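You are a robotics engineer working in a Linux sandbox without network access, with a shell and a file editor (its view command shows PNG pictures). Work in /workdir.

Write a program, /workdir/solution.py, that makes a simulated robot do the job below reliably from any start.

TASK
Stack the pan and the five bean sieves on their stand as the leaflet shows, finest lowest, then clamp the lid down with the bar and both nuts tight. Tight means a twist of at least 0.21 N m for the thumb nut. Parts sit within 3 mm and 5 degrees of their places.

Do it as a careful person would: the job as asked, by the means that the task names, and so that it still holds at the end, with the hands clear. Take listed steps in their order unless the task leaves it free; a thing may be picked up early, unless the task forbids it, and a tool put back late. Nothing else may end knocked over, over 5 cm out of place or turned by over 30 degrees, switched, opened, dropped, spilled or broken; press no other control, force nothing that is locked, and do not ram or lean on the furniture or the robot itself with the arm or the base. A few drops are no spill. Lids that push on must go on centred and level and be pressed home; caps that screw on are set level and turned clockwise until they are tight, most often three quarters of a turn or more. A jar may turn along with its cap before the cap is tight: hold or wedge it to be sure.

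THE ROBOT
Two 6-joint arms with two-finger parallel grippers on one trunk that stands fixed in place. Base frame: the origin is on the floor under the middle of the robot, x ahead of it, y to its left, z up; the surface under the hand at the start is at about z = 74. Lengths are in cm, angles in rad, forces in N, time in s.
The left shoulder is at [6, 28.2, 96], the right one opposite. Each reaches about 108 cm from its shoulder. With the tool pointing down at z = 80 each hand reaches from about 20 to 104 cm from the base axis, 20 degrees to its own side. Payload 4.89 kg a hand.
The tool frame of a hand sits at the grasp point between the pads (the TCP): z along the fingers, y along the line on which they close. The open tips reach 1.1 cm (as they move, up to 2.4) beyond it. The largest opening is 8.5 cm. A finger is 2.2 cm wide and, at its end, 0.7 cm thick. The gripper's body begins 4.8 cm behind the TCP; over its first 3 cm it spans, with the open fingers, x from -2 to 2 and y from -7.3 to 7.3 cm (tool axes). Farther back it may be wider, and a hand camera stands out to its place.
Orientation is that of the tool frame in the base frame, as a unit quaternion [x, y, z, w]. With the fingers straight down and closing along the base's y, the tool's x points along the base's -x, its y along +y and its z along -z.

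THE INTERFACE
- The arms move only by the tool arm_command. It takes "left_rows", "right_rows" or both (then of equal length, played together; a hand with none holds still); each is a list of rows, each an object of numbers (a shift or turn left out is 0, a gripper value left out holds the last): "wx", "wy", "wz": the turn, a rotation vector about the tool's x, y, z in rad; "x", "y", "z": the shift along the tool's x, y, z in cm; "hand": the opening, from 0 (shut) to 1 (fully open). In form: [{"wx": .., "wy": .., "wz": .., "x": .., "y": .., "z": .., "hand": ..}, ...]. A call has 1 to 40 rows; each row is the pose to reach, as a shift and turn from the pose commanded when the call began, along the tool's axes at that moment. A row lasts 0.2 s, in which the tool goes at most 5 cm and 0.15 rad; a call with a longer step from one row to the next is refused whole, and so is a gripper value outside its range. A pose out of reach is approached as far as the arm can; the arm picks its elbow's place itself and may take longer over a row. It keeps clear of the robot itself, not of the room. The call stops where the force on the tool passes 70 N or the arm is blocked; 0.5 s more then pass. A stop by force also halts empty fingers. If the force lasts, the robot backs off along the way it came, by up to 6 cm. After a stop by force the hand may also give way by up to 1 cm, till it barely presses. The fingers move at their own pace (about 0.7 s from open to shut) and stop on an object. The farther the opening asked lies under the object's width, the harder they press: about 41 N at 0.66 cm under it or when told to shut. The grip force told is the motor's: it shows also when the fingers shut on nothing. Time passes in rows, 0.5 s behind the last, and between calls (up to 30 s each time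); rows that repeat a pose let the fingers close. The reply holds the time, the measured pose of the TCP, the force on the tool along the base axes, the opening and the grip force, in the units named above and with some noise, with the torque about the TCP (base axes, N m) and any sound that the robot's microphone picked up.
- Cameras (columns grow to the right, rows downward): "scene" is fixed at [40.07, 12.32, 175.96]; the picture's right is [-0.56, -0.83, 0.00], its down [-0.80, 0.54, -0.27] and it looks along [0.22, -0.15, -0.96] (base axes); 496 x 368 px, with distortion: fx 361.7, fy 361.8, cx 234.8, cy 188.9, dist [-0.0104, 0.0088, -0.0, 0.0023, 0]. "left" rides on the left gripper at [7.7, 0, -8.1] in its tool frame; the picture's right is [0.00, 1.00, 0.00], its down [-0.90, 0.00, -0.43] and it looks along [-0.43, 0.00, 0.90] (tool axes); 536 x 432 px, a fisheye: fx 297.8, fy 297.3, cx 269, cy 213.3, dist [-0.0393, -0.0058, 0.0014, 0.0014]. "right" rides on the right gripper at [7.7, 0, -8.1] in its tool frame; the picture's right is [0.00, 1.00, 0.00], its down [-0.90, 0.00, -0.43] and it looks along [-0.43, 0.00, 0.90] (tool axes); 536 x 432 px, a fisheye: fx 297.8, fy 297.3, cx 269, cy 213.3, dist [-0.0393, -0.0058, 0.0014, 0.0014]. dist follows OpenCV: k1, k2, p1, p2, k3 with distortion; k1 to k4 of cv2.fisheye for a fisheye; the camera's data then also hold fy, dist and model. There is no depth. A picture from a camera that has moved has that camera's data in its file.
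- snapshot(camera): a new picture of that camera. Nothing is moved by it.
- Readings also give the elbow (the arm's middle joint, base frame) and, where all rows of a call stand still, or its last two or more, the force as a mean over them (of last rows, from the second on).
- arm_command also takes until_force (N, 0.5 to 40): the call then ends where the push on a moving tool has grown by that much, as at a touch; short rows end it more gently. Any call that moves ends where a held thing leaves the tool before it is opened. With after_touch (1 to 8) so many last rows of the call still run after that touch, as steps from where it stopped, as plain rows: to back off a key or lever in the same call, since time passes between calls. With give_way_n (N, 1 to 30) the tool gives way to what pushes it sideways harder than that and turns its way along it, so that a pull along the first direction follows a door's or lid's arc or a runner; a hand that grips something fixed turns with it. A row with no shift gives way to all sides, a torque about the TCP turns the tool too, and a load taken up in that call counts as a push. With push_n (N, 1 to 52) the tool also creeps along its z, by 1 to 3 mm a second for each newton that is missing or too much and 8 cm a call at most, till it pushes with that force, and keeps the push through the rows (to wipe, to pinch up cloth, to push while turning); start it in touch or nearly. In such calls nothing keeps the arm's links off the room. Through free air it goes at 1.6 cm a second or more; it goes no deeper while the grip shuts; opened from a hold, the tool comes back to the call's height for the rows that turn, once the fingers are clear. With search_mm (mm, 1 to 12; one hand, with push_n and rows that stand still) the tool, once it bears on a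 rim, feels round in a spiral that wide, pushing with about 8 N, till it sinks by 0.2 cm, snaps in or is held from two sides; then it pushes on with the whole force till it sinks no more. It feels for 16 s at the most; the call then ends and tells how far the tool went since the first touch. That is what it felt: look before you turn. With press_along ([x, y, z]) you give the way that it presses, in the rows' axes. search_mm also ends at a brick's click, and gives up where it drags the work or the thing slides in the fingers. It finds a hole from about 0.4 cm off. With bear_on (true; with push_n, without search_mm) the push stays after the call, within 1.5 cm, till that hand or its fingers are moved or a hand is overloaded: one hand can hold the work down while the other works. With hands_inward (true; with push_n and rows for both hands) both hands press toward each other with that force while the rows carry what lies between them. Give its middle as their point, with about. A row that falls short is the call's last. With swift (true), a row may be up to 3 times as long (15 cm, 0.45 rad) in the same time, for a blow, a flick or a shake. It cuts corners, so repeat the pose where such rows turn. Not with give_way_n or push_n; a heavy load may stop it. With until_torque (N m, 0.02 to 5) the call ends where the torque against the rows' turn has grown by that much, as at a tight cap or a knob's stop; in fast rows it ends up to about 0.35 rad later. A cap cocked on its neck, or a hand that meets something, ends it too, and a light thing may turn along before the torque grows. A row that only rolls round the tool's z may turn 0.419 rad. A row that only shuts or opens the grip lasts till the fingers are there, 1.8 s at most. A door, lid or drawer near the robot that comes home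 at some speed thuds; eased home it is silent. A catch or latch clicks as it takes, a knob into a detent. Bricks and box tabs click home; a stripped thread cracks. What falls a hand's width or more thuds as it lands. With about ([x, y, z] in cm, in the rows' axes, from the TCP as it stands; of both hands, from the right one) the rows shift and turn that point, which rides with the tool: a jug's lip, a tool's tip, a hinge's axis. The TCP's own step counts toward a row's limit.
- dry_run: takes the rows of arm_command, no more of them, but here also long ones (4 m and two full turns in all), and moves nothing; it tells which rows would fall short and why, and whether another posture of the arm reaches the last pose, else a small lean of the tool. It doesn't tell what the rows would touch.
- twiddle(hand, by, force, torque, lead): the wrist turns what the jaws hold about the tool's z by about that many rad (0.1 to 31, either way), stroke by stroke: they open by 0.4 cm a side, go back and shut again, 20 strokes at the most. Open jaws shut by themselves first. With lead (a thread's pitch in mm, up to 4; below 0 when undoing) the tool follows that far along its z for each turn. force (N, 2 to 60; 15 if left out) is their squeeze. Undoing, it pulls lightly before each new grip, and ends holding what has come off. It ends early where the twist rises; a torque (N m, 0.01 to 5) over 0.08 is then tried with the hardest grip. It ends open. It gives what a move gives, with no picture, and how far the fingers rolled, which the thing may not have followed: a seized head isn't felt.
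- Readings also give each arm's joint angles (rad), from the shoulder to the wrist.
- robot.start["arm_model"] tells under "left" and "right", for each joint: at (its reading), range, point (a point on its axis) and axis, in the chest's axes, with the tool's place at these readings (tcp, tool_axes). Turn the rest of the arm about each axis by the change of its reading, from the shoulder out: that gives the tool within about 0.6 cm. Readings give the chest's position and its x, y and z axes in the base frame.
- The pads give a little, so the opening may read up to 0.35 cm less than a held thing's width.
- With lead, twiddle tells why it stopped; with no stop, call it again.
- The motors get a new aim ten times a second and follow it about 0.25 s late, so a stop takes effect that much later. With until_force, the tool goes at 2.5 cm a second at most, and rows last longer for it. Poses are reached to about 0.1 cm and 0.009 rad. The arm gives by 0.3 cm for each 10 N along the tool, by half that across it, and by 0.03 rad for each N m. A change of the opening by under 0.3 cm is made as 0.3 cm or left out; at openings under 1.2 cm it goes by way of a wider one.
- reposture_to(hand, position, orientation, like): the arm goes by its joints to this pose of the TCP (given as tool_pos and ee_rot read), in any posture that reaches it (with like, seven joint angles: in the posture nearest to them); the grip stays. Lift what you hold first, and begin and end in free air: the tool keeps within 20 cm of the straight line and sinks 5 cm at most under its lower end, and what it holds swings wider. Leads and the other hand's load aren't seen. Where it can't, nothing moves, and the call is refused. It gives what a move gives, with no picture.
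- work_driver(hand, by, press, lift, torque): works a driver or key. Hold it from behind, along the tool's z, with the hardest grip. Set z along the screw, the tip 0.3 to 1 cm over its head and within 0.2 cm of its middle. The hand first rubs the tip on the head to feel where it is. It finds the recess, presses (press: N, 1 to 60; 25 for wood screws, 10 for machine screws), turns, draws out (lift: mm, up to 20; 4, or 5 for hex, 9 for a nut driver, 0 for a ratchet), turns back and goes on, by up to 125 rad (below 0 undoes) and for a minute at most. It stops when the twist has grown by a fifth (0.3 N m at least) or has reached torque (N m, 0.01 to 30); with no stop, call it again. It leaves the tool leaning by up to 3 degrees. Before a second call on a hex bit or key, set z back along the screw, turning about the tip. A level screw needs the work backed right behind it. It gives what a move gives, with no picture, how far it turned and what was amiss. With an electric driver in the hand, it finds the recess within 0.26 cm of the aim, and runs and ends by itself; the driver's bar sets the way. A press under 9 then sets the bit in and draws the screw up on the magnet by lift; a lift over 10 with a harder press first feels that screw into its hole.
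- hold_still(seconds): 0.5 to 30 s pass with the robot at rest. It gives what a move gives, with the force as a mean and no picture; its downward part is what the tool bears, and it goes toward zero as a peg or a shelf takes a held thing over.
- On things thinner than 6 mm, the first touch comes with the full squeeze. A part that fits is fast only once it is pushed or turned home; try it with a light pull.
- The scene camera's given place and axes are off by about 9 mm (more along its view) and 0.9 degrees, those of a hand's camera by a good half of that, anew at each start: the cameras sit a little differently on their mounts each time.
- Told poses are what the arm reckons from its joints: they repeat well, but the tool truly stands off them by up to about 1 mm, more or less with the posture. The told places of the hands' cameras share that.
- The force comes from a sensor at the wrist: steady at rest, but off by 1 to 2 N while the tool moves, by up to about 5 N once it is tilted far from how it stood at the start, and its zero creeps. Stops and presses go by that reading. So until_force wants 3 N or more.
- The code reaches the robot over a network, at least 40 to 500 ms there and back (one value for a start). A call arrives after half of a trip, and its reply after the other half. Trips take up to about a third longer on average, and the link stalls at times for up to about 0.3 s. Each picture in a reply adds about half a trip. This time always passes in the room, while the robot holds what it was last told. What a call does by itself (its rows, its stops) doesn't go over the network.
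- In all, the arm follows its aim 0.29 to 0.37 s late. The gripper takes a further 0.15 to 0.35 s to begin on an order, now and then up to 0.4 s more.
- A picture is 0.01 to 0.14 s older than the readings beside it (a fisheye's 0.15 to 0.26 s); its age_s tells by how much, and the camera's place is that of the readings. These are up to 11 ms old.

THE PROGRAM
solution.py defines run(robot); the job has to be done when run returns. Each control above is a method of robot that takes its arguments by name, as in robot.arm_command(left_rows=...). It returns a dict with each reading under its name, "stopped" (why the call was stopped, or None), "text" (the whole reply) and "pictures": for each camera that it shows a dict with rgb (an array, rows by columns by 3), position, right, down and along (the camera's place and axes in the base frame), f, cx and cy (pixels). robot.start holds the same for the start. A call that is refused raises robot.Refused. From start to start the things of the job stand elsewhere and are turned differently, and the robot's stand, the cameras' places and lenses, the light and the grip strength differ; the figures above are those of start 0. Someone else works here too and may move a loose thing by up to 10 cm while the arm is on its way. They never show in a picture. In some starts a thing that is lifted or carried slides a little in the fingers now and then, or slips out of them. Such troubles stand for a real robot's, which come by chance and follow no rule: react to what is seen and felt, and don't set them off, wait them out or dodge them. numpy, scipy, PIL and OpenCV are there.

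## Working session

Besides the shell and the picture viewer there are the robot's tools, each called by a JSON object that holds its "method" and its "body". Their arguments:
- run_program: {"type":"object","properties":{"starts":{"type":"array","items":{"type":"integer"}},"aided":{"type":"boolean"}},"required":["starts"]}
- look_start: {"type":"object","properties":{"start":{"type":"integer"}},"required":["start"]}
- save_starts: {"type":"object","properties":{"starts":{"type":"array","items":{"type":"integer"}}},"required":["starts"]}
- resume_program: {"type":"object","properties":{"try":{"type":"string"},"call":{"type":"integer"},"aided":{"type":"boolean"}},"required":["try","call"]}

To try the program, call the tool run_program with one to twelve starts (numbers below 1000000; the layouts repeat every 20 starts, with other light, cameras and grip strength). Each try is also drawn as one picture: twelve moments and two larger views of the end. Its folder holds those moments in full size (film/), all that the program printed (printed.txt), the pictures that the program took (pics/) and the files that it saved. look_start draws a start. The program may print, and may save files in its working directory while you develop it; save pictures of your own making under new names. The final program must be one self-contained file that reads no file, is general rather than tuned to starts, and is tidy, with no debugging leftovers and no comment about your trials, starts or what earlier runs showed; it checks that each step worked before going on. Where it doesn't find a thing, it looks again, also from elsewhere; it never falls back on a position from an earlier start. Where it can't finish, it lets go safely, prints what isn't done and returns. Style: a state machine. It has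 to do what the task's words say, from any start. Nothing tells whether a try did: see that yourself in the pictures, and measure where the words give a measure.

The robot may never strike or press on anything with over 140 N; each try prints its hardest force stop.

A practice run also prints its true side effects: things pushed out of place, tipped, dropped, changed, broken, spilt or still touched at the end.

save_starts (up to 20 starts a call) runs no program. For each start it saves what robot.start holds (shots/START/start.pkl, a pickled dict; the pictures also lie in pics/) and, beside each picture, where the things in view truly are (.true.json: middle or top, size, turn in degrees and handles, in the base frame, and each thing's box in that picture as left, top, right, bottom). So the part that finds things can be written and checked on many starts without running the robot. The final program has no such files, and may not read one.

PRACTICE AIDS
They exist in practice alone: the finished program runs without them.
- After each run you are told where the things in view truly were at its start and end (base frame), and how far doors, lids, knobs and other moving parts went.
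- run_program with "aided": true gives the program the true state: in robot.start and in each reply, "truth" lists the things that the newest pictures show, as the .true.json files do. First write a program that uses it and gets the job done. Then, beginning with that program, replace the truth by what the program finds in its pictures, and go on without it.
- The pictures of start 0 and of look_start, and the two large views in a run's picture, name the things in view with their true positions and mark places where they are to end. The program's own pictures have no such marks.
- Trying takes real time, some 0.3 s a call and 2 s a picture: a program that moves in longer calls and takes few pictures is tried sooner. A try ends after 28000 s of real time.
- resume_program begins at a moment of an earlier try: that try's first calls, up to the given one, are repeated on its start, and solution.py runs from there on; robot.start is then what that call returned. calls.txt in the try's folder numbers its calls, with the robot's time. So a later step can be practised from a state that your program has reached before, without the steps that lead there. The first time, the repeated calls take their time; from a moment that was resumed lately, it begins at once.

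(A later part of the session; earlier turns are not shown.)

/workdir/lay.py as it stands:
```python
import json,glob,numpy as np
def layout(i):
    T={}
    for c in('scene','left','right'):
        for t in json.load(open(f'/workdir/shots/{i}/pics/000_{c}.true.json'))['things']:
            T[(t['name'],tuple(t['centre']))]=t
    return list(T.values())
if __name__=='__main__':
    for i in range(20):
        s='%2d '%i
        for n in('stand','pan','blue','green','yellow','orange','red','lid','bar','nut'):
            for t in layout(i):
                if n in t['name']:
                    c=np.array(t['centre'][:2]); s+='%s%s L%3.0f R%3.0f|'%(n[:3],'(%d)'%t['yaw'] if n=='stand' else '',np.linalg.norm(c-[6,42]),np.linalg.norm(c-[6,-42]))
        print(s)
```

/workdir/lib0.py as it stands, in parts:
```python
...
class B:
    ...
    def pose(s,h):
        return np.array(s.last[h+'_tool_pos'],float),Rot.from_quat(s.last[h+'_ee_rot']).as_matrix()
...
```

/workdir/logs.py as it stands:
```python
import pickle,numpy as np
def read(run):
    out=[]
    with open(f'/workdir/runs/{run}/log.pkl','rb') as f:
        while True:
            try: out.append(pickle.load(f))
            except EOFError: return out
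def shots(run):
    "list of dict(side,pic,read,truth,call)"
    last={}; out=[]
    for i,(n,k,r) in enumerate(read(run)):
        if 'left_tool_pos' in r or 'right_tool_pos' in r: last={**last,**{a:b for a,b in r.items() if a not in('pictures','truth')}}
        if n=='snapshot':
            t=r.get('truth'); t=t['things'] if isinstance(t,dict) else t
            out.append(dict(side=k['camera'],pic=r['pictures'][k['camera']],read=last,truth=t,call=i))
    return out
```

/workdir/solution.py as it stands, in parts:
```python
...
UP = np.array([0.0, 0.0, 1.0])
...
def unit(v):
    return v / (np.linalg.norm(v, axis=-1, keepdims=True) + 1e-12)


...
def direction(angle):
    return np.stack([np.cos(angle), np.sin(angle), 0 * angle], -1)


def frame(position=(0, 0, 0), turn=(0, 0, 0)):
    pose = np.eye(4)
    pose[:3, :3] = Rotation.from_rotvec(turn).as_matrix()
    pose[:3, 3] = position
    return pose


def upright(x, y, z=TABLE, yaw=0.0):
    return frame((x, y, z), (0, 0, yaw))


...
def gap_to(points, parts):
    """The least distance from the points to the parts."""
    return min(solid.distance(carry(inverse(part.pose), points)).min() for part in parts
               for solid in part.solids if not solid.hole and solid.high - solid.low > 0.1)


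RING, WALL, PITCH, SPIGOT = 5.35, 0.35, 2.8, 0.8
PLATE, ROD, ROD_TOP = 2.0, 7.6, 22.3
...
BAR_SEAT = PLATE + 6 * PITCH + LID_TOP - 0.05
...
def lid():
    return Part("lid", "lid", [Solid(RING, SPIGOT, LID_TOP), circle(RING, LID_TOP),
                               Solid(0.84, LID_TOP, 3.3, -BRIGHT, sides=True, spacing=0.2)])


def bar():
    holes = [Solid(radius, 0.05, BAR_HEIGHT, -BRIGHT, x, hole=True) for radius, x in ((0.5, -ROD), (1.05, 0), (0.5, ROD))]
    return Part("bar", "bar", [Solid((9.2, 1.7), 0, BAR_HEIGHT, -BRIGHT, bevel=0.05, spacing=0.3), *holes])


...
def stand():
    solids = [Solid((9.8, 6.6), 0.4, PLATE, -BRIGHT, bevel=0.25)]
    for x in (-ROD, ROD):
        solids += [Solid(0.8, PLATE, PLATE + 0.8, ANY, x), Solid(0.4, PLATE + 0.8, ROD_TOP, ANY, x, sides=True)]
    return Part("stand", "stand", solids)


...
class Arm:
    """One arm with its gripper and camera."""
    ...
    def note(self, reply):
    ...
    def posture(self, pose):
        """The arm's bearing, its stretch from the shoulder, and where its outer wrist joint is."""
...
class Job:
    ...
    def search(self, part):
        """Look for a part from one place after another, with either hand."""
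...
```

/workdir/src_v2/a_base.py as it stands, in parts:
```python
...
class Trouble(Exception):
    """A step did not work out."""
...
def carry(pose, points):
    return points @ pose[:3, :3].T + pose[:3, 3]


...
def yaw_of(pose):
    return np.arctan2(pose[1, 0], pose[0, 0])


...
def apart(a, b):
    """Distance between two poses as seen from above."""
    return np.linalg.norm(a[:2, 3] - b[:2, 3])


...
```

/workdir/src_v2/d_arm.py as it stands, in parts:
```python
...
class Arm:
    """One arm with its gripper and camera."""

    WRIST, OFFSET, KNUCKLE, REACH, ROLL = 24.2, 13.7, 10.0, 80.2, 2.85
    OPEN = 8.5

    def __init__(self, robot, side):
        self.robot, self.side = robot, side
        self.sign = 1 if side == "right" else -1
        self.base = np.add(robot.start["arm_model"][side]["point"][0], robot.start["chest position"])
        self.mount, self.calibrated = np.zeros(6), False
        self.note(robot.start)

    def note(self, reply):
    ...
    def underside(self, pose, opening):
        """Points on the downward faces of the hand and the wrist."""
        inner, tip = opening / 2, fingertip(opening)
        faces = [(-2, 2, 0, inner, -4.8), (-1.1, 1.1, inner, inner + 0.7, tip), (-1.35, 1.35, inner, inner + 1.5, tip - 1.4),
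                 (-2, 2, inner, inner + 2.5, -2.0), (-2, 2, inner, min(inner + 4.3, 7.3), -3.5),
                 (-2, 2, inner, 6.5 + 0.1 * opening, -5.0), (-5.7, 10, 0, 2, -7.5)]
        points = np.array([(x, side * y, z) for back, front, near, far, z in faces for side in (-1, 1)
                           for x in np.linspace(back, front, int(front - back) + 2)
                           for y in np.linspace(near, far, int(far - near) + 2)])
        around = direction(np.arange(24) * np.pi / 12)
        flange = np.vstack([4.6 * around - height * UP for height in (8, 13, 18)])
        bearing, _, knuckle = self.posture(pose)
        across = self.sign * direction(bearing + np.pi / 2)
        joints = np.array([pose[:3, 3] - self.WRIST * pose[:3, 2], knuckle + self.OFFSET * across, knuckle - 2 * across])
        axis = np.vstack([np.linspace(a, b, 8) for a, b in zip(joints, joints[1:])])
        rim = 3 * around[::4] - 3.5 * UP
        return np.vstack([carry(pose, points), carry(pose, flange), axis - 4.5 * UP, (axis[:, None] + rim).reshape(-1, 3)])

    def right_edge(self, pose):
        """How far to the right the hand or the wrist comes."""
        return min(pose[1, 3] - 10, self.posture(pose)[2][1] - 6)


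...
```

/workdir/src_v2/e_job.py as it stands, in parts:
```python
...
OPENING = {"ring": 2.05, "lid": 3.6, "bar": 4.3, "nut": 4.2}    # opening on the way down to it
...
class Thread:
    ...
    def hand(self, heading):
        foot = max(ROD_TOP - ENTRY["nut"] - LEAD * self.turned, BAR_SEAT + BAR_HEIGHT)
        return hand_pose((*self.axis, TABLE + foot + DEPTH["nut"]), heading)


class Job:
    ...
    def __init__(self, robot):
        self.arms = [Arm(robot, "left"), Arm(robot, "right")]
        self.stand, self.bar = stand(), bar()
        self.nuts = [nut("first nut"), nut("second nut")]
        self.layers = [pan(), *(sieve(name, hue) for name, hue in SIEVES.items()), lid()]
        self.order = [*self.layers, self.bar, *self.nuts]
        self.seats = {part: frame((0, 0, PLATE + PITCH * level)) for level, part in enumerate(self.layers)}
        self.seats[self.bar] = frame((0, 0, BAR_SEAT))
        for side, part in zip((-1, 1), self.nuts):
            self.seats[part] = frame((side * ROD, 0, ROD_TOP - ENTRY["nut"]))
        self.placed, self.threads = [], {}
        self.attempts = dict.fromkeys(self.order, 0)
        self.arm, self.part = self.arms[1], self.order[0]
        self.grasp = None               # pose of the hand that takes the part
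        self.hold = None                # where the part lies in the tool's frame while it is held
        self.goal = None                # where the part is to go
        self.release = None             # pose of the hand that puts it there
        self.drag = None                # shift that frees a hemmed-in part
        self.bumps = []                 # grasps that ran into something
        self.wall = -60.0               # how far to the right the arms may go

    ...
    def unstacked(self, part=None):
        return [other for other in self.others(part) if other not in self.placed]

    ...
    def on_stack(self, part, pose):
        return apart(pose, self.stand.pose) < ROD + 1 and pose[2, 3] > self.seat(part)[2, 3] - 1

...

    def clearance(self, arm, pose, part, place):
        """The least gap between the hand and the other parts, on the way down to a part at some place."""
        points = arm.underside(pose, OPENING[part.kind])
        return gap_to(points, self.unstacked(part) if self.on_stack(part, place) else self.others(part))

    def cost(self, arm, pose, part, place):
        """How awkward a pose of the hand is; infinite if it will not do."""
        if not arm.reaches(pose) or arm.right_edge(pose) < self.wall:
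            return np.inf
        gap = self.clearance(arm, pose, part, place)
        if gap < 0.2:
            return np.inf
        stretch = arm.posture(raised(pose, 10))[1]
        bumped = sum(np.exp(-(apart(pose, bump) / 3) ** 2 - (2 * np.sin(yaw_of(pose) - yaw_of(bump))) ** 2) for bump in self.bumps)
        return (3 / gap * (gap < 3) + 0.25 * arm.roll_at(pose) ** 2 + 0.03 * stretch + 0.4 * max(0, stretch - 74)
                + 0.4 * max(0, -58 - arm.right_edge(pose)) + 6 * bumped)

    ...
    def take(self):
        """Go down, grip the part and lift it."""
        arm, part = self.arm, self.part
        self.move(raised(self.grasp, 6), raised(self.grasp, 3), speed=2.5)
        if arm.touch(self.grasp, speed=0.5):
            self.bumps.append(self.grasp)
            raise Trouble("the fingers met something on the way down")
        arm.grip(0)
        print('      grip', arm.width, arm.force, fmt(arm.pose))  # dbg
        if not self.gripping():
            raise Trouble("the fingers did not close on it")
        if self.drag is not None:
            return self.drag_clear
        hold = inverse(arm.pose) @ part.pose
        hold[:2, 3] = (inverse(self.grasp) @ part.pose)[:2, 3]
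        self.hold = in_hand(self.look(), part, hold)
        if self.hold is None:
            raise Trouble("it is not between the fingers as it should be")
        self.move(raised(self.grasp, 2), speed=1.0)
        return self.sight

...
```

View /workdir/runs/017_start52/film.png

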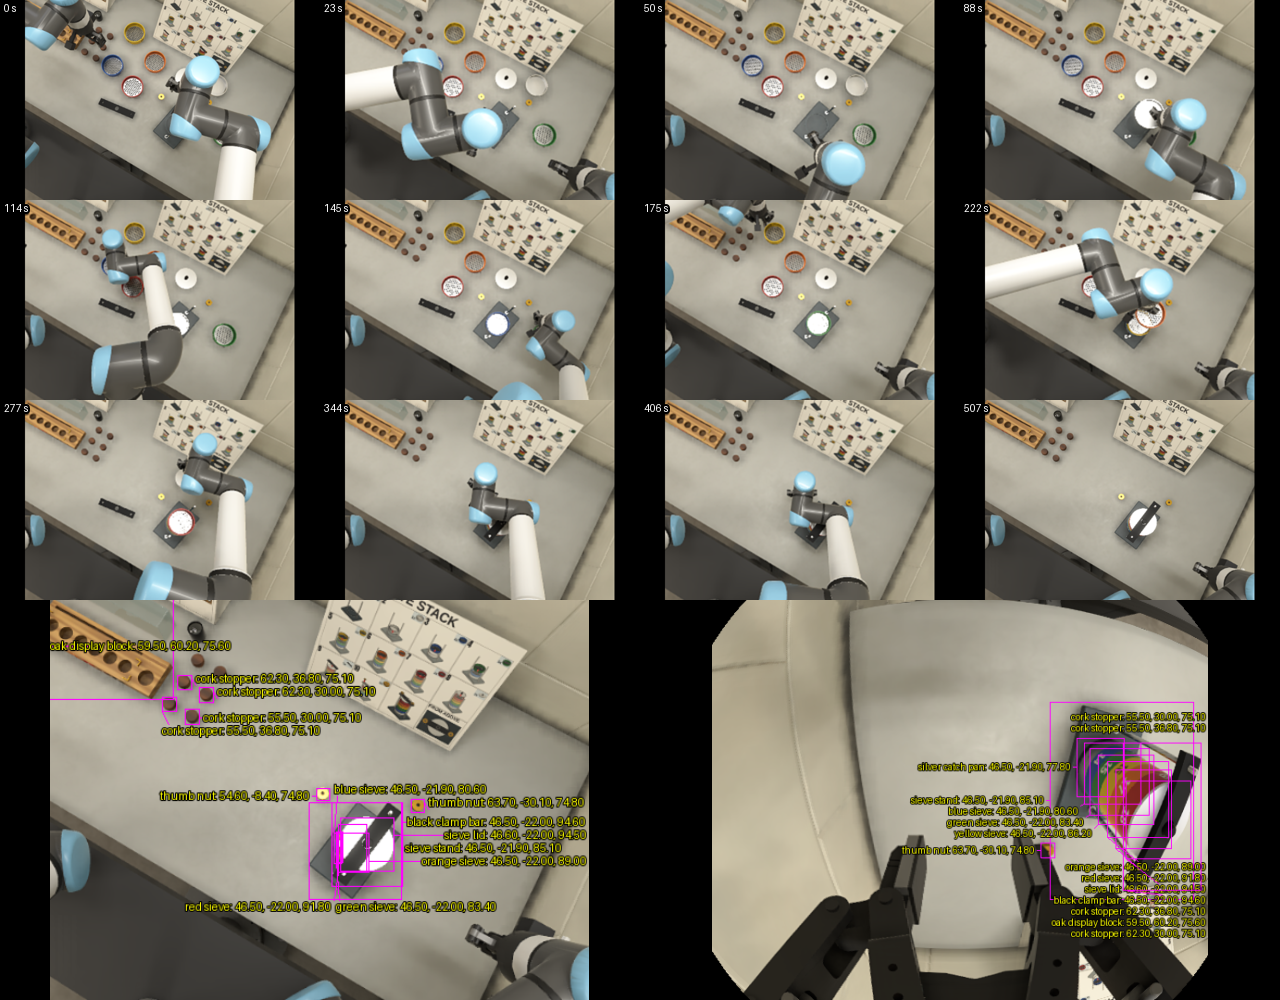

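```bash
cd /workdir && cat > t13.py <<'E'
import numpy as np, logs
from solution import *
L=logs.read('017_start52')
st=L[0][2]
for k,v in st['arm_model']['right'].items(): print(k, v)
class R: start=st
arm=Arm(R,'right')
for i in (222,223,234,245,256,267,278):
    n,k,r=L[i]
    arm.note(r)
    print(i, r['right_tool_pos'], r['right_elbow'], r['right_wrist_force'], r['right_joint angles'], arm.posture(arm.pose), r['stopped'])
E
python3 t13.py; sed -n 170,187p runs/017_start52/printed.txt; cat t6.py
```

```text
at [0.23475, 0.09268, 0.0, 1.71758, 1.80991, 1.5708, 0.2344]
range [[-2.96706, 2.96706], [-1.65806, 1.95477], [0.0, 0.0], [0.03491, 2.86234], [-1.15192, 4.76475], [-2.96706, 2.96706], [-3.05433, 3.05433]]
point [[6.0, -42.0, 0.0], [2.79, -28.58, 0.0], [2.79, -28.58, 0.0], [9.66, -40.4, 42.32], [46.7, -31.55, 33.02], [43.75, -19.2, 33.02], [53.47, -16.87, 23.02]]
axis [[0.0, 0.0, 1.0], [-0.2326, 0.9726, 0.0], [0.0, 0.0, 0.0], [-0.2326, 0.9726, 0.0], [0.2326, -0.9726, 0.0], [-0.9726, -0.2326, 0.0004], [-0.0004, -0.0001, -1.0]]
slides [False, False, False, False, False, False, False]
tcp [53.46, -16.87, 8.81]
tool_axes [[-1.0, -0.0003, 0.0004], [-0.0003, 1.0, -0.0001], [-0.0004, -0.0001, -1.0]]
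222 [54.55, -8.3, 79.8] [25.28, -33.59, 132.9] [-0.6, -0.2, 0.7] [0.377, 0.518, 0.0, 1.88, 2.4, 1.569, -1.189] (np.float64(0.37222615661844605), np.float64(48.17316834241542), array([ 50.25148829, -24.73304923, 104.00793124])) None
223 [54.47, -8.26, 78.93] [25.72, -33.4, 132.6] [-0.7, 0.0, 0.3] [0.379, 0.531, 0.0, 1.899, 2.447, 1.569, -1.196] (np.float64(0.3737636638830275), np.float64(47.54507552912998), array([ 49.7876769 , -24.83650056, 102.95582437])) stopped in row 9 (right hand): the arm was blocked (forearm on something outside); the commanded pose is now the measured one
234 [54.39, -8.35, 78.73] [25.81, -33.4, 132.61] [-0.7, -0.1, 0.1] [0.377, 0.532, 0.0, 1.902, 2.449, 1.567, 1.162] (np.float64(0.3712991043878261), np.float64(47.48853850282255), array([ 49.79763329, -24.95702118, 102.80150354])) stopped in row 8 (right hand): the arm was blocked (forearm on something outside); the commanded pose is now the measured one
245 [54.47, -8.23, 78.88] [25.79, -33.41, 132.6] [-0.5, -0.5, 0.2] [0.377, 0.531, 0.0, 1.901, 2.45, 1.566, -0.141] (np.float64(0.3729940516053003), np.float64(47.50033252383647), array([ 49.76777143, -24.88316128, 102.89005594])) stopped in row 8 (right hand): the arm was blocked (forearm on something outside); the commanded pose is now the measured one
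256 [54.33, -8.34, 78.71] [25.78, -33.38, 132.61] [-1.0, 0.3, 0.1] [0.377, 0.532, 0.0, 1.904, 2.452, 1.569, 2.47] (np.float64(0.3727166623464843), np.float64(47.372957840843206), array([ 49.67173167, -24.93471028, 102.74880321])) stopped in row 9 (right hand): the arm was blocked (forearm on something outside); the commanded pose is now the measured one
267 [54.54, -8.3, 78.89] [25.81, -33.3, 132.61] [-0.2, 0.2, 0.6] [0.382, 0.532, 0.0, 1.901, 2.452, 1.58, 0.902] (np.float64(0.37653517122439856), np.float64(47.52027884600418), array([ 49.7281765 , -24.71984915, 102.87106154])) stopped in row 8 (right hand): the arm was blocked (forearm on something outside); the commanded pose is now the measured one
278 [54.88, -8.29, 78.91] [25.89, -33.39, 132.61] [-1.0, -0.1, 0.2] [0.375, 0.536, 0.0, 1.894, 2.45, 1.569, -1.456] (np.float64(0.370750584008139), np.float64(47.779562482162696), array([ 50.06787258, -24.87963191, 102.89909912])) stopped in row 9 (right hand): the arm was blocked (forearm on something outside); the commanded pose is now the measured one
== inspect bar right t 336.2 call 203
      stand (46.17 -21.29 74.00 t 0.0 0.0 y 168.6) None
      seated bar (-0.02 0.02 -0.04 t 0.2 0.2 y -0.3) 0.9225806451612903
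== accept bar right t 341.2 call 207
== approach bar right t 341.2 call 207
      find first nut 0.91 (54.62 -8.32 74.00 t 0.0 0.0 y 0.0)
      grasp right (54.62 -8.32 76.80 t 0.0 0.0 y 180.0) moved 0.05 gap 1.30 drag None
== take first nut right t 345.4 call 210
   [212 t=350.4 stopped in row 8 (right hand): the arm was blocked (forearm on something outside); the com]
first nut: the fingers met something on the way down
== recover first nut right t 350.4 call 212
== locate first nut right t 355.0 call 215
      find first nut 0.87 (54.60 -8.30 74.00 t 0.0 0.0 y 0.0)
== approach first nut right t 357.6 call 218
      find first nut 0.89 (54.57 -8.31 74.00 t 0.0 0.0 y 0.0)
      grasp right (54.57 -8.31 76.80 t 0.0 0.0 y -90.0) moved 0.04 gap 1.30 drag None
== take first nut right t 363.5 call 221
   [223 t=368.8 stopped in row 9 (right hand): the arm was blocked (forearm on something outside); the com]
from dev import *
class Rb:
    def __init__(s,st): s.start=st; s.clock=0; s.n=0
import lay
for i in range(20):
    st=pickle.load(open(f'shots/{i}/start.pkl','rb')); J=Job(Rb(st)); P=mkparts(lay.layout(i)); nuts=[p for p in P if p.name=='nut']
    for p in [J.stand]+J.order:
        q=nuts.pop() if p.kind=='nut' else [q for q in P if q.name==p.name][0]; p.pose=q.pose
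    J.wall=min(J.wall,*(p.pose[1,3]-20 for p in J.others()))
    s='%2d '%i; t=time.time()
    for p in J.order:
        c,a,g=J.plan(p,p.pose)
        if c>AWKWARD: s+='[%.0f %.0f]'%(c,J.plan_drag(p)[0])
        if c>AWKWARD and J.plan_drag(p)[0]<c:
            c,a,g,d=J.plan_drag(p)
            if np.isinf(c): s+='%s NONE|'%p.name[:3]; J.placed.append(p); J.put_stand(J.stand.pose); continue
            s+='DRAG(%s g%.1f x%.0f lean%.1f)'%(d[:2].round(0),J.clearance(a,g,p,p.pose),(inverse(g)@p.pose)[0,3],np.pi-tilt_of(g)); p.pose=shifted(p.pose,d); c,a,g=J.plan(p,p.pose)
        J.arm=a; J.part=p; J.hold=inverse(g)@p.pose; J.goal=J.seat(p); a.roll=a.roll_at(g); gap=J.clearance(a,g,p,p.pose); d=J.delivery()
        s+='%s %s %4.1f>%4.1f g%.1f,%.1f%s|'%(p.name[:3],a.side[0],a.roll,a.roll_at(d),min(gap,9),J.clearance(a,d,p,J.goal),' x%.0f'%J.hold[0,3] if p.kind=='bar' else '')
        J.placed.append(p); J.put_stand(J.stand.pose)
    s=s[s.index('lid'):] if '[' not in s[:s.index('lid')] else s
    print(i,end=' ');print(s,'%.1fs'%(time.time()-t))
```

View /workdir/runs/017_start52/film/10_406s.png

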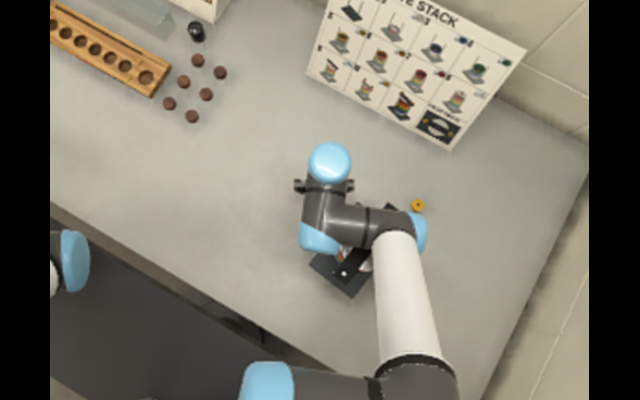

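```bash
cd /workdir && cat > t14.py <<'E'
import numpy as np, logs, glob, re, os
from solution import *
def links(arm,pose):
    bearing,stretch,knuckle=arm.posture(pose)
    across=arm.sign*direction(bearing+np.pi/2)
    way=(knuckle-arm.base)/stretch
    along=(42.5**2-39.2**2+stretch**2)/(2*stretch)
    elbow=arm.base+along*way+np.sqrt(max(42.5**2-along**2,0))*unit(UP-way*way[2])
    return np.linspace(knuckle,elbow,20), np.linspace(knuckle,knuckle+13.7*across,8), np.linspace(knuckle+13.7*across,pose[:3,3]-24.2*pose[:3,2],6), elbow
res=[]
for d in sorted(glob.glob('runs/01[2357]_start*')):
    if not os.path.exists(d+'/log.pkl'): continue
    txt=open(d+'/printed.txt').read()
    m=re.search(r'stand \(([-\d.]+) ([-\d.]+) 74.00 t 0.0 0.0 y ([-\d.]+)\)',txt)
    if not m: continue
    S=stand(); S.pose=upright(float(m[1]),float(m[2]),74,np.radians(float(m[3])))
    m=re.search(r'== accept bar \w+ t [\d.]+ call (\d+)',txt); cb=int(m[1]) if m else 1e9
    B=bar(); B.pose=S.pose@frame((0,0,BAR_SEAT)); Ld=lid(); Ld.pose=S.pose@frame((0,0,PLATE+6*PITCH))
    L=logs.read(d[5:])
    class R: start=L[0][2]
    arms=[Arm(R,'left'),Arm(R,'right')]
    best=[(99,),(99,),(99,)]
    for i,(n,k,r) in enumerate(L):
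        for a in arms:
            if a.side+'_rows' in k:
                a.note(r); ls=links(a,a.pose); P=[S]+([B,Ld] if i>cb else [])
                for j in range(3):
                    best[j]=min(best[j],(round(gap_to(ls[j],P),1),i,a.side,bool(r['stopped'] and 'blocked' in r['stopped'])))
    print(d,best)
E
python3 t14.py
```

```text
runs/012_start21 [(np.float64(13.1), 62, 'right', False), (np.float64(7.0), 169, 'right', False), (np.float64(7.2), 169, 'right', False)]
runs/012_start27 [(np.float64(7.7), 62, 'right', False), (np.float64(7.3), 168, 'right', False), (np.float64(8.9), 167, 'right', False)]
runs/012_start29 [(np.float64(14.9), 53, 'right', False), (np.float64(7.2), 182, 'right', False), (np.float64(7.2), 182, 'right', False)]
runs/012_start38 [(np.float64(8.4), 104, 'right', False), (np.float64(7.8), 104, 'right', False), (np.float64(8.0), 169, 'right', False)]
runs/013_start22 [(np.float64(14.2), 53, 'right', False), (np.float64(7.9), 171, 'right', False), (np.float64(7.9), 171, 'right', False)]
runs/013_start23 [(np.float64(9.6), 62, 'right', False), (np.float64(7.1), 169, 'right', False), (np.float64(7.1), 169, 'right', False)]
runs/013_start24 [(np.float64(13.1), 53, 'right', False), (np.float64(9.3), 171, 'right', False), (np.float64(9.3), 171, 'right', False)]
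runs/013_start25 [(np.float64(8.9), 62, 'right', False), (np.float64(7.3), 187, 'right', False), (np.float64(7.3), 187, 'right', False)]
runs/013_start26 [(np.float64(10.0), 62, 'right', False), (np.float64(7.1), 169, 'right', False), (np.float64(7.1), 169, 'right', False)]
runs/013_start28 [(np.float64(8.3), 105, 'right', False), (np.float64(6.9), 167, 'right', False), (np.float64(7.4), 167, 'right', False)]
runs/013_start30 [(np.float64(8.2), 74, 'right', False), (np.float64(7.8), 65, 'right', False), (np.float64(8.0), 65, 'right', False)]
runs/013_start33 [(np.float64(9.0), 62, 'right', False), (np.float64(8.1), 169, 'right', False), (np.float64(8.1), 169, 'right', False)]
runs/015_start28 [(np.float64(8.4), 104, 'right', False), (np.float64(7.0), 167, 'right', False), (np.float64(7.4), 167, 'right', False)]
runs/017_start40 [(np.float64(14.7), 53, 'right', False), (np.float64(7.8), 171, 'right', False), (np.float64(7.8), 171, 'right', False)]
runs/017_start47 [(np.float64(7.8), 62, 'right', False), (np.float64(7.4), 183, 'right', False), (np.float64(8.9), 183, 'right', False)]
runs/017_start49 [(np.float64(14.7), 53, 'right', False), (np.float64(7.2), 169, 'right', False), (np.float64(7.2), 169, 'right', False)]
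runs/017_start51 [(np.float64(8.0), 116, 'right', False), (np.float64(8.0), 137, 'right', False), (np.float64(8.8), 41, 'right', False)]
runs/017_start52 [(np.float64(7.6), 256, 'right', True), (np.float64(6.7), 256, 'right', True), (np.float64(9.5), 256, 'right', True)]
runs/017_start54 [(np.float64(7.8), 220, 'right', False), (np.float64(7.8), 125, 'right', False), (np.float64(8.7), 167, 'right', False)]
runs/017_start55 [(np.float64(15.0), 53, 'right', False), (np.float64(6.8), 183, 'right', False), (np.float64(6.8), 183, 'right', False)]
runs/017_start56 [(np.float64(8.6), 63, 'right', False), (np.float64(8.4), 169, 'right', False), (np.float64(9.0), 169, 'right', False)]
```

```bash
cd /workdir && python3 - <<'E'
import re
p='src/d_arm.py'; s=open(p).read()
old=s[s.index("        flange = np.vstack([4.6"):s.index("    def right_edge")]
new='''        return carry(pose, np.vstack([points, *(4.6 * around - height * UP for height in (8, 13, 18))]))

    def links(self, pose):
        """Points along the wrist and along the forearm, each with the radius of that link."""
        bearing, stretch, knuckle = self.posture(pose)
        corner = knuckle + self.OFFSET * self.sign * direction(bearing + np.pi / 2)
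        wrist = [np.linspace(end, corner, 8) for end in (pose[:3, 3] - self.WRIST * pose[:3, 2], knuckle)]
        way = (knuckle - self.base) / stretch
        along = (self.UPPER_ARM ** 2 - self.FOREARM ** 2 + stretch ** 2) / (2 * stretch)
        elbow = self.base + along * way + np.sqrt(max(self.UPPER_ARM ** 2 - along ** 2, 0)) * unit(UP - way[2] * way)
        return [(np.vstack(wrist), 6.0), (np.linspace(knuckle, elbow, 20), 7.9)]

'''
s=s.replace(old,new).replace('"""Points on the downward faces of the hand and the wrist."""','"""Points on the downward faces of the hand."""')
s=s.replace("    OPEN = 8.5\n","    UPPER_ARM, FOREARM, OPEN = 42.5, 39.2, 8.5\n")
open(p,'w').write(s)
p='src/e_job.py'; s=open(p).read()
old=s[s.index("    def clearance("):s.index("    def cost(")]
new='''    def clearance(self, arm, pose, part, place):
        """The least gap between the arm and the other parts, on the way down to a part at some place."""
        others = self.unstacked(part) if self.on_stack(part, place) else self.others(part)
        return min(gap_to(arm.underside(pose, OPENING[part.kind]), others),
                   *(gap_to(points, others) - radius for points, radius in arm.links(pose)))

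'''
s=s.replace(old,new)
old=s[s.index("        bumped = sum("):s.index("        return (3 / gap")]
new='''        bumped = sum(np.exp(-(apart(pose, bump) / 3) ** 2 - (2 * np.sin(yaw_of(pose) - yaw_of(bump))) ** 2) for bump in self.bumps)
        bumped += sum(4 * np.exp(-(apart(pose, block) / 6) ** 2) for block in self.blocks[arm])
'''
s=s.replace(old,new)
s=s.replace('''        self.bumps = []                 # grasps that ran into something
''','''        self.bumps = []                 # grasps at which the fingers ran into something
        self.blocks = {arm: [] for arm in self.arms}    # grasps at which a link of the arm did
''')
s=s.replace('''            self.bumps.append(self.grasp)
            raise Trouble("the fingers met something on the way down")''','''            (self.blocks[arm] if "blocked" in arm.stopped else self.bumps).append(self.grasp)
            raise Trouble("the arm met something on the way down")''')
open(p,'w').write(s)
E
./build.sh; cat lay.py; sed -i 's/    s=s\[s.index(.lid.):\].*//' t6.py; python3 t6.py
```

```text
1496 solution.py
import json,glob,numpy as np
def layout(i):
    T={}
    for c in('scene','left','right'):
        for t in json.load(open(f'/workdir/shots/{i}/pics/000_{c}.true.json'))['things']:
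            T[(t['name'],tuple(t['centre']))]=t
    return list(T.values())
if __name__=='__main__':
    for i in range(20):
        s='%2d '%i
        for n in('stand','pan','blue','green','yellow','orange','red','lid','bar','nut'):
            for t in layout(i):
                if n in t['name']:
                    c=np.array(t['centre'][:2]); s+='%s%s L%3.0f R%3.0f|'%(n[:3],'(%d)'%t['yaw'] if n=='stand' else '',np.linalg.norm(c-[6,42]),np.linalg.norm(c-[6,-42]))
        print(s)
0  0 pan r -1.0>-1.2 g3.4,1.4|blu l  0.8> 1.1 g3.1,2.8|gre r -0.5>-1.2 g9.0,2.8|yel l  0.9> 1.1 g8.8,2.8|ora l  1.8> 1.1 g3.4,3.6|red l  1.0> 1.1 g9.0,5.3|lid r -0.1>-0.2 g1.7,3.6|bar r -1.4>-1.2 g0.5,4.4 x-2|fir r -0.1>-0.1 g9.0,1.8|sec r  0.3> 0.3 g7.0,1.8| 4.8s
1  1 pan r -1.1>-1.3 g9.0,1.4|blu r -1.1>-1.3 g5.2,2.8|gre r -1.1>-1.3 g6.5,2.8|yel l  0.9> 1.0 g9.0,2.8|ora l  1.8> 1.0 g4.2,3.6|red l  0.8> 1.0 g7.1,5.3|lid r -0.3>-0.2 g1.3,3.6|[inf 23]DRAG([-5. -8.] g0.3 x-7 lean0.0)bar r -1.4>-1.3 g4.3,6.1 x0|fir r -0.0>-0.1 g8.6,1.8|sec r  0.1> 0.2 g9.0,1.8| 19.3s
2  2 pan r -0.9>-1.1 g5.2,1.4|blu l  0.9> 1.1 g7.4,2.8|gre r -0.9>-1.1 g9.0,2.8|yel l  0.9> 1.1 g4.1,2.8|ora l  0.6> 1.1 g9.0,3.6|red l  0.5> 0.5 g9.0,4.2|lid l  0.6> 0.6 g2.7,4.9|bar l  1.2> 1.1 g4.9,6.1 x-0|fir r -0.0>-0.0 g5.3,1.8|sec r -0.1>-0.2 g3.1,1.8| 4.4s
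3  3 pan r -1.2>-1.2 g4.2,1.4|blu l  0.9> 1.0 g3.6,2.8|gre r -0.9>-1.2 g8.0,2.8|yel l  0.9> 1.0 g5.3,2.8|ora l  1.5> 1.0 g3.5,3.6|red l  0.4> 0.4 g3.6,4.2|lid l  0.6> 0.5 g2.7,4.9|bar l  0.3> 1.0 g5.5,6.1 x0|fir r -0.0>-0.1 g3.6,1.8|sec r  0.1> 0.2 g1.5,1.8| 4.3s
4  4 pan r -0.4>-1.0 g4.4,1.4|blu l  0.9> 1.2 g7.8,2.8|gre r -0.9>-1.0 g9.0,2.8|yel l  0.9> 1.2 g8.8,2.8|ora l  0.6> 1.3 g4.9,3.6|red l  0.5> 0.7 g9.0,4.2|lid r -0.0> 0.0 g3.3,3.6|bar r -1.1>-1.0 g7.9,6.1 x0|fir r  0.1> 0.1 g4.0,1.8|sec r -0.1>-0.1 g9.0,1.8| 4.6s
5  5 pan r -1.0>-1.3 g3.1,1.4|blu l  1.1> 1.0 g3.7,2.8|gre r -0.5>-1.3 g9.0,2.8|yel l  0.9> 1.0 g8.7,2.8|ora l  1.8> 1.0 g4.0,3.6|red l  0.9> 1.0 g5.9,5.3|lid r -0.3>-0.3 g1.2,3.6|bar r -0.2>-1.3 g7.4,6.1 x-0|fir r -0.2>-0.2 g3.9,1.8|sec r  0.2> 0.2 g9.0,1.8| 4.3s
6  6 pan r -0.9>-1.2 g3.7,1.4|blu l  0.9> 1.1 g4.3,2.8|gre r -0.8>-1.2 g4.5,2.8|yel l  0.9> 1.1 g4.9,2.8|ora l  1.6> 1.1 g3.2,3.6|red l  0.4> 0.5 g3.1,4.2|lid r -0.3>-0.2 g1.2,3.6|bar r  0.7>-1.2 g9.0,6.1 x0|fir r  0.6> 0.4 g3.1,1.8|sec r  0.2> 0.2 g9.0,1.8| 4.1s
7  7 pan r -0.5>-1.5 g5.3,1.4|blu l  0.6> 0.8 g6.0,2.8|gre r -0.8>-1.5 g9.0,2.8|yel r -0.1>-1.5 g3.6,2.8|ora r -0.8>-1.5 g3.4,3.6|red r -0.9>-0.9 g9.0,4.2|lid r -0.7>-0.4 g1.4,3.6|[inf 21]DRAG([-6.  0.] g0.3 x7 lean0.0)bar r -1.4>-1.5 g3.8,6.1 x0|fir r -0.2>-0.3 g5.2,1.8|sec r -0.1>-0.0 g2.7,1.8| 15.4s
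8  8 pan r -0.9>-1.4 g3.3,1.4|blu l  0.9> 0.9 g6.8,2.8|gre r -0.6>-1.4 g8.0,2.8|yel l  0.8> 0.9 g8.3,2.8|ora l  1.6> 0.9 g4.3,3.6|red r -0.7>-0.9 g9.0,4.2|lid r -0.5>-0.4 g1.0,3.6|bar r  0.4> 1.7 g8.5,6.1 x0|fir r -0.2>-0.3 g4.6,1.8|sec r -0.1> 0.0 g9.0,1.8| 4.7s
9  9 pan r -0.9>-1.2 g3.0,1.4|blu r -1.1>-1.2 g9.0,2.8|gre r -0.9>-1.2 g9.0,2.8|yel l  0.9> 1.1 g4.2,2.8|ora l  1.8> 1.1 g4.0,3.6|red l  0.4> 0.5 g5.2,4.2|lid r -0.3>-0.2 g1.2,3.6|bar r -1.1>-1.2 g3.2,4.4 x2|fir r  0.9> 0.4 g0.8,1.8|[inf 13]DRAG([-3. -5.] g1.8 x0 lean0.3)sec r -0.5>-0.3 g3.0,1.8| 37.0s
10 10 pan r  0.4> 0.4 g8.9,1.4|blu l -0.5>-0.5 g9.0,2.8|gre r  0.3> 0.4 g6.7,2.8|yel l -0.4>-0.5 g9.0,2.8|ora l -0.6>-0.5 g7.6,3.6|red l -0.1> 0.0 g9.0,4.2|lid r -0.1>-0.2 g4.4,4.9|bar r  0.0> 0.3 g4.6,6.1 x0|fir r -0.7>-0.7 g3.2,1.8|sec r  0.2> 0.3 g3.0,1.8| 4.5s
11 11 pan r -1.2>-1.3 g3.1,1.4|blu r -0.7>-1.3 g3.3,2.8|gre r -0.5>-1.3 g5.5,2.8|yel r -0.4>-1.3 g3.2,2.8|ora r -0.6>-1.3 g4.1,3.6|red r -0.8>-0.7 g7.1,4.2|lid r -0.7>-0.8 g2.7,4.9|bar r  0.8>-1.3 g5.9,6.1 x0|fir r -0.2>-0.1 g9.0,1.8|sec r  0.2> 0.1 g8.3,1.8| 5.0s
12 12 pan r  0.2> 0.2 g5.7,1.4|blu r  0.1> 0.2 g4.2,2.8|gre r  0.3> 0.5 g6.4,2.8|yel l -0.6>-0.6 g9.0,2.8|ora l -0.6>-0.6 g7.7,3.6|red l -0.1>-0.0 g9.0,4.2|lid l -0.0>-0.1 g8.9,4.9|bar l  0.9>-0.6 g9.0,6.1 x0|fir l -0.1>-0.0 g3.1,1.8|[12 11]DRAG([-3. -5.] g3.3 x0 lean0.3)sec r -0.1>-0.1 g4.6,1.8| 30.0s
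13 13 pan r -0.9>-1.1 g4.4,1.4|blu l  1.0> 1.1 g4.5,2.8|gre r -1.0>-1.1 g9.0,2.8|yel l  1.0> 1.1 g9.0,2.8|ora l  0.5> 1.1 g5.6,3.6|red l  0.4> 0.5 g4.8,4.2|lid r -0.3>-0.1 g2.2,3.6|bar r -1.3>-1.2 g9.0,6.1 x0|fir r -0.1>-0.0 g5.5,1.8|sec r  0.2> 0.3 g4.8,1.8| 4.6s
14 14 pan r -1.0>-1.3 g7.5,1.4|blu r -1.1>-1.3 g8.2,2.8|gre r -0.9>-1.3 g9.0,2.8|yel l  0.8> 0.9 g8.0,2.8|ora l  0.9> 0.9 g4.7,3.6|red l  0.4> 0.4 g9.0,4.2|lid r -0.6>-0.3 g1.6,3.6|[inf 22]DRAG([-5. -3.] g0.3 x7 lean0.0)bar r -1.3>-1.3 g3.1,6.1 x0|fir l  0.3> 0.0 g0.8,1.8|sec r -0.3>-0.4 g3.9,1.8| 24.8s
15 15 pan r -1.1>-1.2 g7.1,1.4|blu l  0.9> 1.1 g3.1,2.8|gre r -1.0>-1.2 g4.8,2.8|yel l  0.9> 1.1 g5.3,2.8|ora l -0.5>-2.0 g3.5,3.6|red l  1.0> 1.1 g7.1,5.3|[13 16]lid r -0.3>-0.2 g0.9,3.6|bar r -0.9>-1.3 g6.8,6.1 x0|fir r  0.2> 0.2 g9.0,1.8|[18 16]DRAG([-5. -3.] g1.8 x0 lean0.3)sec r -0.1>-0.1 g3.6,1.8| 44.0s
16 16 pan r -0.9>-1.4 g6.1,1.4|blu l  0.8> 0.9 g4.1,2.8|gre r -1.0>-1.4 g5.4,2.8|yel l  1.1> 0.9 g9.0,2.8|ora l  1.4> 0.9 g4.5,3.6|red r -0.7>-0.8 g8.1,4.2|lid r -0.4>-0.4 g2.6,3.6|bar r  1.2> 1.7 g3.9,6.1 x0|fir r -0.2>-0.2 g9.0,1.8|sec r  0.1> 0.0 g8.0,1.8| 4.2s
17 17 pan r -0.9>-1.2 g8.6,1.4|blu r -0.3>-1.2 g3.3,2.8|gre r -1.1>-1.2 g5.5,2.8|yel l  0.8> 0.9 g7.3,2.8|ora l  0.5> 1.0 g8.0,3.6|red l  0.3> 0.4 g9.0,4.2|lid l  0.5> 0.4 g2.4,4.9|bar l  0.9> 1.0 g1.6,6.1 x-0|fir l -0.0> 0.0 g8.6,1.8|sec l  1.1> 0.9 g1.4,1.8| 4.8s
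18 18 pan r -1.1>-1.1 g8.6,1.4|blu l  1.0> 1.0 g9.0,2.8|gre r -1.1>-1.1 g9.0,2.8|yel l  0.8> 1.0 g8.6,2.8|ora l  0.5> 1.1 g6.4,3.6|red l  0.5> 0.5 g9.0,4.2|lid r -0.1>-0.1 g2.2,3.6|[inf 18]DRAG([-5.  3.] g0.5 x-6 lean0.3)bar r -1.1>-1.2 g3.3,6.1 x0|fir r -0.0>-0.0 g9.0,1.8|[inf 11]DRAG([-5. -3.] g1.9 x0 lean0.3)sec r -0.2>-0.2 g3.8,1.8| 49.2s
19 19 pan r -1.0>-1.2 g5.8,1.4|blu r -1.0>-1.2 g6.4,2.8|gre r -1.0>-1.2 g9.0,2.8|yel l  0.9> 1.0 g9.0,2.8|ora l  0.5> 1.1 g7.1,3.6|red l  0.6> 0.5 g8.9,4.2|lid l  0.6> 0.6 g2.6,4.9|bar l  1.7> 1.1 g4.7,6.1 x-0|fir l -0.0> 0.1 g4.5,1.8|sec r  0.2> 0.3 g3.9,1.8| 4.6s
```

```bash
cd /workdir && for d in runs/017_*; do echo "## $d"; grep -n -B4 -A1 -E "^(pan|blue|green|yellow|orange|red|lid|bar|first nut|second nut): " $d/printed.txt | grep -v "52" | cut -c1-170 | head -24; grep -E "LOOSE|moved [1-9]" $d/printed.txt | cut -c1-170; done 2>&1 | grep -v "first nut right t\|find first nut" | head -90
```

```text
## runs/017_start40
## runs/017_start47
65-      grip 0.45 [0.73 1.33 1.74] (47.74 -51.45 77.87 t 0.1 0.0 y -165.3)
66-      in hand green (0.01 -5.06 3.87 t -0.1 -0.0 y -165.3) 0.61 | loose (0.00 -5.07 3.88 t -0.1 0.0 y -165.3) 0.60 
67-== sight green right t 147.0 call 87
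68-   [88 t=148.7 stopped in row 6 (right hand): the held thing left the tool; the commanded pose is now the]
69:green: the right arm stopped: stopped in row 6 (right hand): the held thing left the tool; the commanded pose is now the measured one
70-== recover green right t 148.7 call 88
      in hand green (-0.08 -4.90 3.78 t 0.2 -0.2 y -165.1) 0.88 | loose (-0.14 -5.06 4.00 t 0.2 0.4 y -165.1) 0.92 LOOSE
      in hand red (0.04 -4.72 3.83 t 0.2 -0.3 y -90.2) 0.32 | loose (-0.10 -5.01 4.49 t 0.4 -0.3 y -90.2) 0.92 LOOSE
## runs/017_start49
## runs/017_start51
26-      find pan 0.61 (72.51 -41.20 74.00 t 0.0 0.0 y 0.0)
27-      grasp right (68.85 -37.54 77.80 t 0.0 0.0 y -135.0) moved 0.21 gap 4.26 drag None
28-== take pan right t 83.6 call 39
29-      grip 0.0 [ 0.06 -0.46  0.58] (68.89 -37.50 77.86 t -0.1 -0.0 y -134.9)
30:pan: the fingers did not close on it
31-== recover pan right t 90.9 call 42
      in hand red (-0.08 -4.77 3.74 t 0.1 0.1 y -105.0) 0.55 | loose (-0.22 -5.13 4.13 t 0.7 0.1 y -105.0) 0.71 LOOSE
## runs/017_start52
176-      grasp right (54.62 -8.32 76.80 t 0.0 0.0 y 180.0) moved 0.05 gap 1.30 drag None
178-   [212 t=350.4 stopped in row 8 (right hand): the arm was blocked (forearm on something outside); the com]
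179:first nut: the fingers met something on the way down
--
185-      grasp right (54.57 -8.31 76.80 t 0.0 0.0 y -90.0) moved 0.04 gap 1.30 drag None
187-   [223 t=368.8 stopped in row 9 (right hand): the arm was blocked (forearm on something outside); the com]
188:first nut: the fingers met something on the way down
--
194-      grasp right (54.63 -8.32 76.80 t 0.0 0.0 y 135.0) moved 0.02 gap 1.30 drag None
196-   [234 t=387.9 stopped in row 8 (right hand): the arm was blocked (forearm on something outside); the com]
197:first nut: the fingers met something on the way down
--
203-      grasp right (54.61 -8.31 76.80 t 0.0 0.0 y -150.0) moved 0.02 gap 0.93 drag None
## runs/017_start54
177-      grasp right (58.58 1.58 76.80 t 0.0 0.0 y 135.0) moved 0.07 gap 0.77 drag None
179-   [218 t=378.9 stopped in row 8 (right hand): the arm was blocked (forearm on something outside); the com]
180:first nut: the fingers met something on the way down
--
186-      grasp right (58.54 1.68 76.80 t 0.0 0.0 y -135.0) moved 0.32 gap 0.44 drag None
188-   [231 t=417.5 stopped in row 8 (right hand): the arm was blocked (forearm on something outside); the com]
189:first nut: the fingers met something on the way down
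      in hand bar (0.01 0.14 2.57 t -0.2 0.0 y -179.8) 0.95 | loose (0.02 0.17 2.55 t -0.1 -2.2 y -179.8) 0.98 LOOSE
## runs/017_start55
42-      find blue 0.89 (74.77 18.14 74.00 t 0.0 0.0 y 0.0)
43-      grasp left (70.29 15.56 77.80 t 0.0 0.0 y 120.0) moved 0.12 gap 3.19 drag None
44-== take blue left t 103.6 call 61
45-      grip 0.0 [ 0.63 -0.5   0.72] (70.28 15.53 77.84 t 0.1 -0.1 y 119.6)
46:blue: the fingers did not close on it
47-== recover blue left t 109.1 call 64
## runs/017_start56
```

```bash
cd /workdir && cat src/t_drop.py dev.py
```

```text
# test only: let parts go on their way, to see how they land and whether they are found again
import random as _random
ATTEMPTS = 3
def _things(job):
    r = job.arm.robot.snapshot(camera='scene'); t = r['truth']; return t['things'] if isinstance(t, dict) else t
def _tell(job):
    name = {'pan': 'catch pan', 'lid': 'sieve lid', 'bar': 'clamp bar'}.get(job.part.name, 'thumb nut' if job.part.kind == 'nut' else job.part.name + ' sieve')
    print('TRUTH', [(x['centre'], x['foot_top_z'], x['tilt']) for x in _things(job) if name in x['name']])
def _next(self):
    self.order.append(self.order.pop(0)); self.todo.pop(0); self.dropped = 0
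    if not self.todo: return self.finish
    want = [p for p in self.order if p.name == self.todo[0][0]][0]
    self.order.remove(want); self.order.insert(0, want); self.attempts[want] = 0
    return self.approach
def _sight(self):
    arm = self.arm
    if self.dropped == len(self.todo[0][1]):
        print('RECOVERED', self.part.name)
        self.put_back(); self.let_go(); self.rise()
        return _next(self)
    share = self.todo[0][1][self.dropped]; self.dropped += 1; self.attempts[self.part] = 0
    self.goal = self.seat(self.part); release = self.delivery()
    trace = arm.trace(arm.route(arm.within_reach(raised(release, TRAVEL - release[2, 3]))), 3.5)
    rows = arm.rows(trace)[:40]
    k = int(7 + share * (len(trace) - 7))
    for r in rows[k - 1:k + 1]: r['hand'] = (GIRTH[self.part.kind] + 0.5) / 8.5
    rows = rows[:k + 2]; rows[-1]['hand'] = 0
    print('DROP', self.part.name, 'from', fmt(self.part.pose), 'share', share, 'at', trace[k][:3].round(1), 'stand', fmt(self.stand.pose))
    arm.send(rows); arm.grip(0); arm.rest(1.5)
    self.part.pose = arm.pose @ self.hold
    self.hold = None
    self.park(arm); _tell(self)
    raise Trouble('dropped')
def _give_up(self):
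    print('LOST', self.part.name); self.let_go(); self.rise()
    return _next(self)
_survey = Job.survey
def _survey2(self):
    _survey(self)
    _random.seed(int(self.stand.pose[0, 3] * 7))
    u = lambda a, b: round(_random.uniform(a, b), 2)
    self.todo = [('none', ()), ('first nut', (0, u(.2, .6))), ('second nut', (u(0, .3), u(.3, .7))), ('lid', (u(0, .4),)), ('bar', (u(0, .4),)),
                 ('blue', (0, u(.2, .5))), ('yellow', (u(0, .3), u(.3, .6))), ('green', (u(.3, .7),)), ('red', (u(.3, .7),))]
    return _next(self)
Job.sight, Job.give_up, Job.survey = _sight, _give_up, _survey2
import numpy as np,cv2,time
np.set_printoptions(suppress=True,linewidth=220,precision=3)
from logs import *; from mont import mont
import glob,os
for _f in sorted(glob.glob('/workdir/src/[a-h]_*.py')): exec(compile(open(_f).read(),_f,'exec'))
class FakeArm:
    def __init__(s,side): s.side=side; s.mount=np.zeros(6); s.calibrated=False
def mkview(s,arms):
    side=s.get('side') or s['cam']; a=arms[side]; r=s['read']
    a.pose=frame(r[side+'_tool_pos'],Rotation.from_quat(r[side+'_ee_rot']).as_rotvec()); a.width=r[side+'_width']
    v=View(s['pic'],a); v.rgb=s['pic']['rgb']; v.s=s; v.side=side; return v
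def mkparts(truth):
    out=[]
    for t in truth:
        n=t['name']; p=None
        if 'stand' in n and 'sieve' in n: p=stand()
        elif 'pan' in n: p=pan()
        elif 'lid' in n: p=lid()
        elif 'sieve' in n and n.split()[0] in SIEVES: p=sieve(n.split()[0],SIEVES[n.split()[0]])
        elif 'clamp bar' in n: p=bar()
        elif 'thumb nut' in n: p=nut('nut')
        if p: p.pose=upright(*t['centre'][:2],t['foot_top_z'][0],np.radians(t['yaw'])); p.true=p.pose.copy(); out.append(p)
    return out
def alltruth(S):
    T={}
    for s in S:
        for t in s['truth'] or []: T.setdefault((t['name'],round(t['centre'][0]),round(t['centre'][1])),t)
    return list(T.values())
def overlay(v,items,sc=2,others=None,crop=None):
    im=cv2.resize(v.rgb[...,::-1].copy(),None,fx=sc,fy=sc,interpolation=cv2.INTER_CUBIC)
    for part,pose in items:
        l=Outline(v,part,pose,[p for p in (others or []) if p is not part])
        if not l.count: continue
        o,f=l.offsets(2.5)
        for u,g in zip(l.pixels,(f>.03)&(abs(o)<1)):
            cv2.circle(im,tuple(np.round(((u+.5)*sc-.5)*16).astype(int)),14,(0,255,0) if g else (255,0,255),-1,cv2.LINE_AA,4)
    if crop: im=im[crop[1]*sc:crop[3]*sc,crop[0]*sc:crop[2]*sc]
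    return im
RUNS=['007_start%d'%i for i in(1,2,3,7,10,12,15,16)]

def old(run,idx,arms): return [mkview(pickle.load(open('/workdir/runs/%s/snap_%03d.pkl'%(run,i),'rb')),arms) for i in idx]
```

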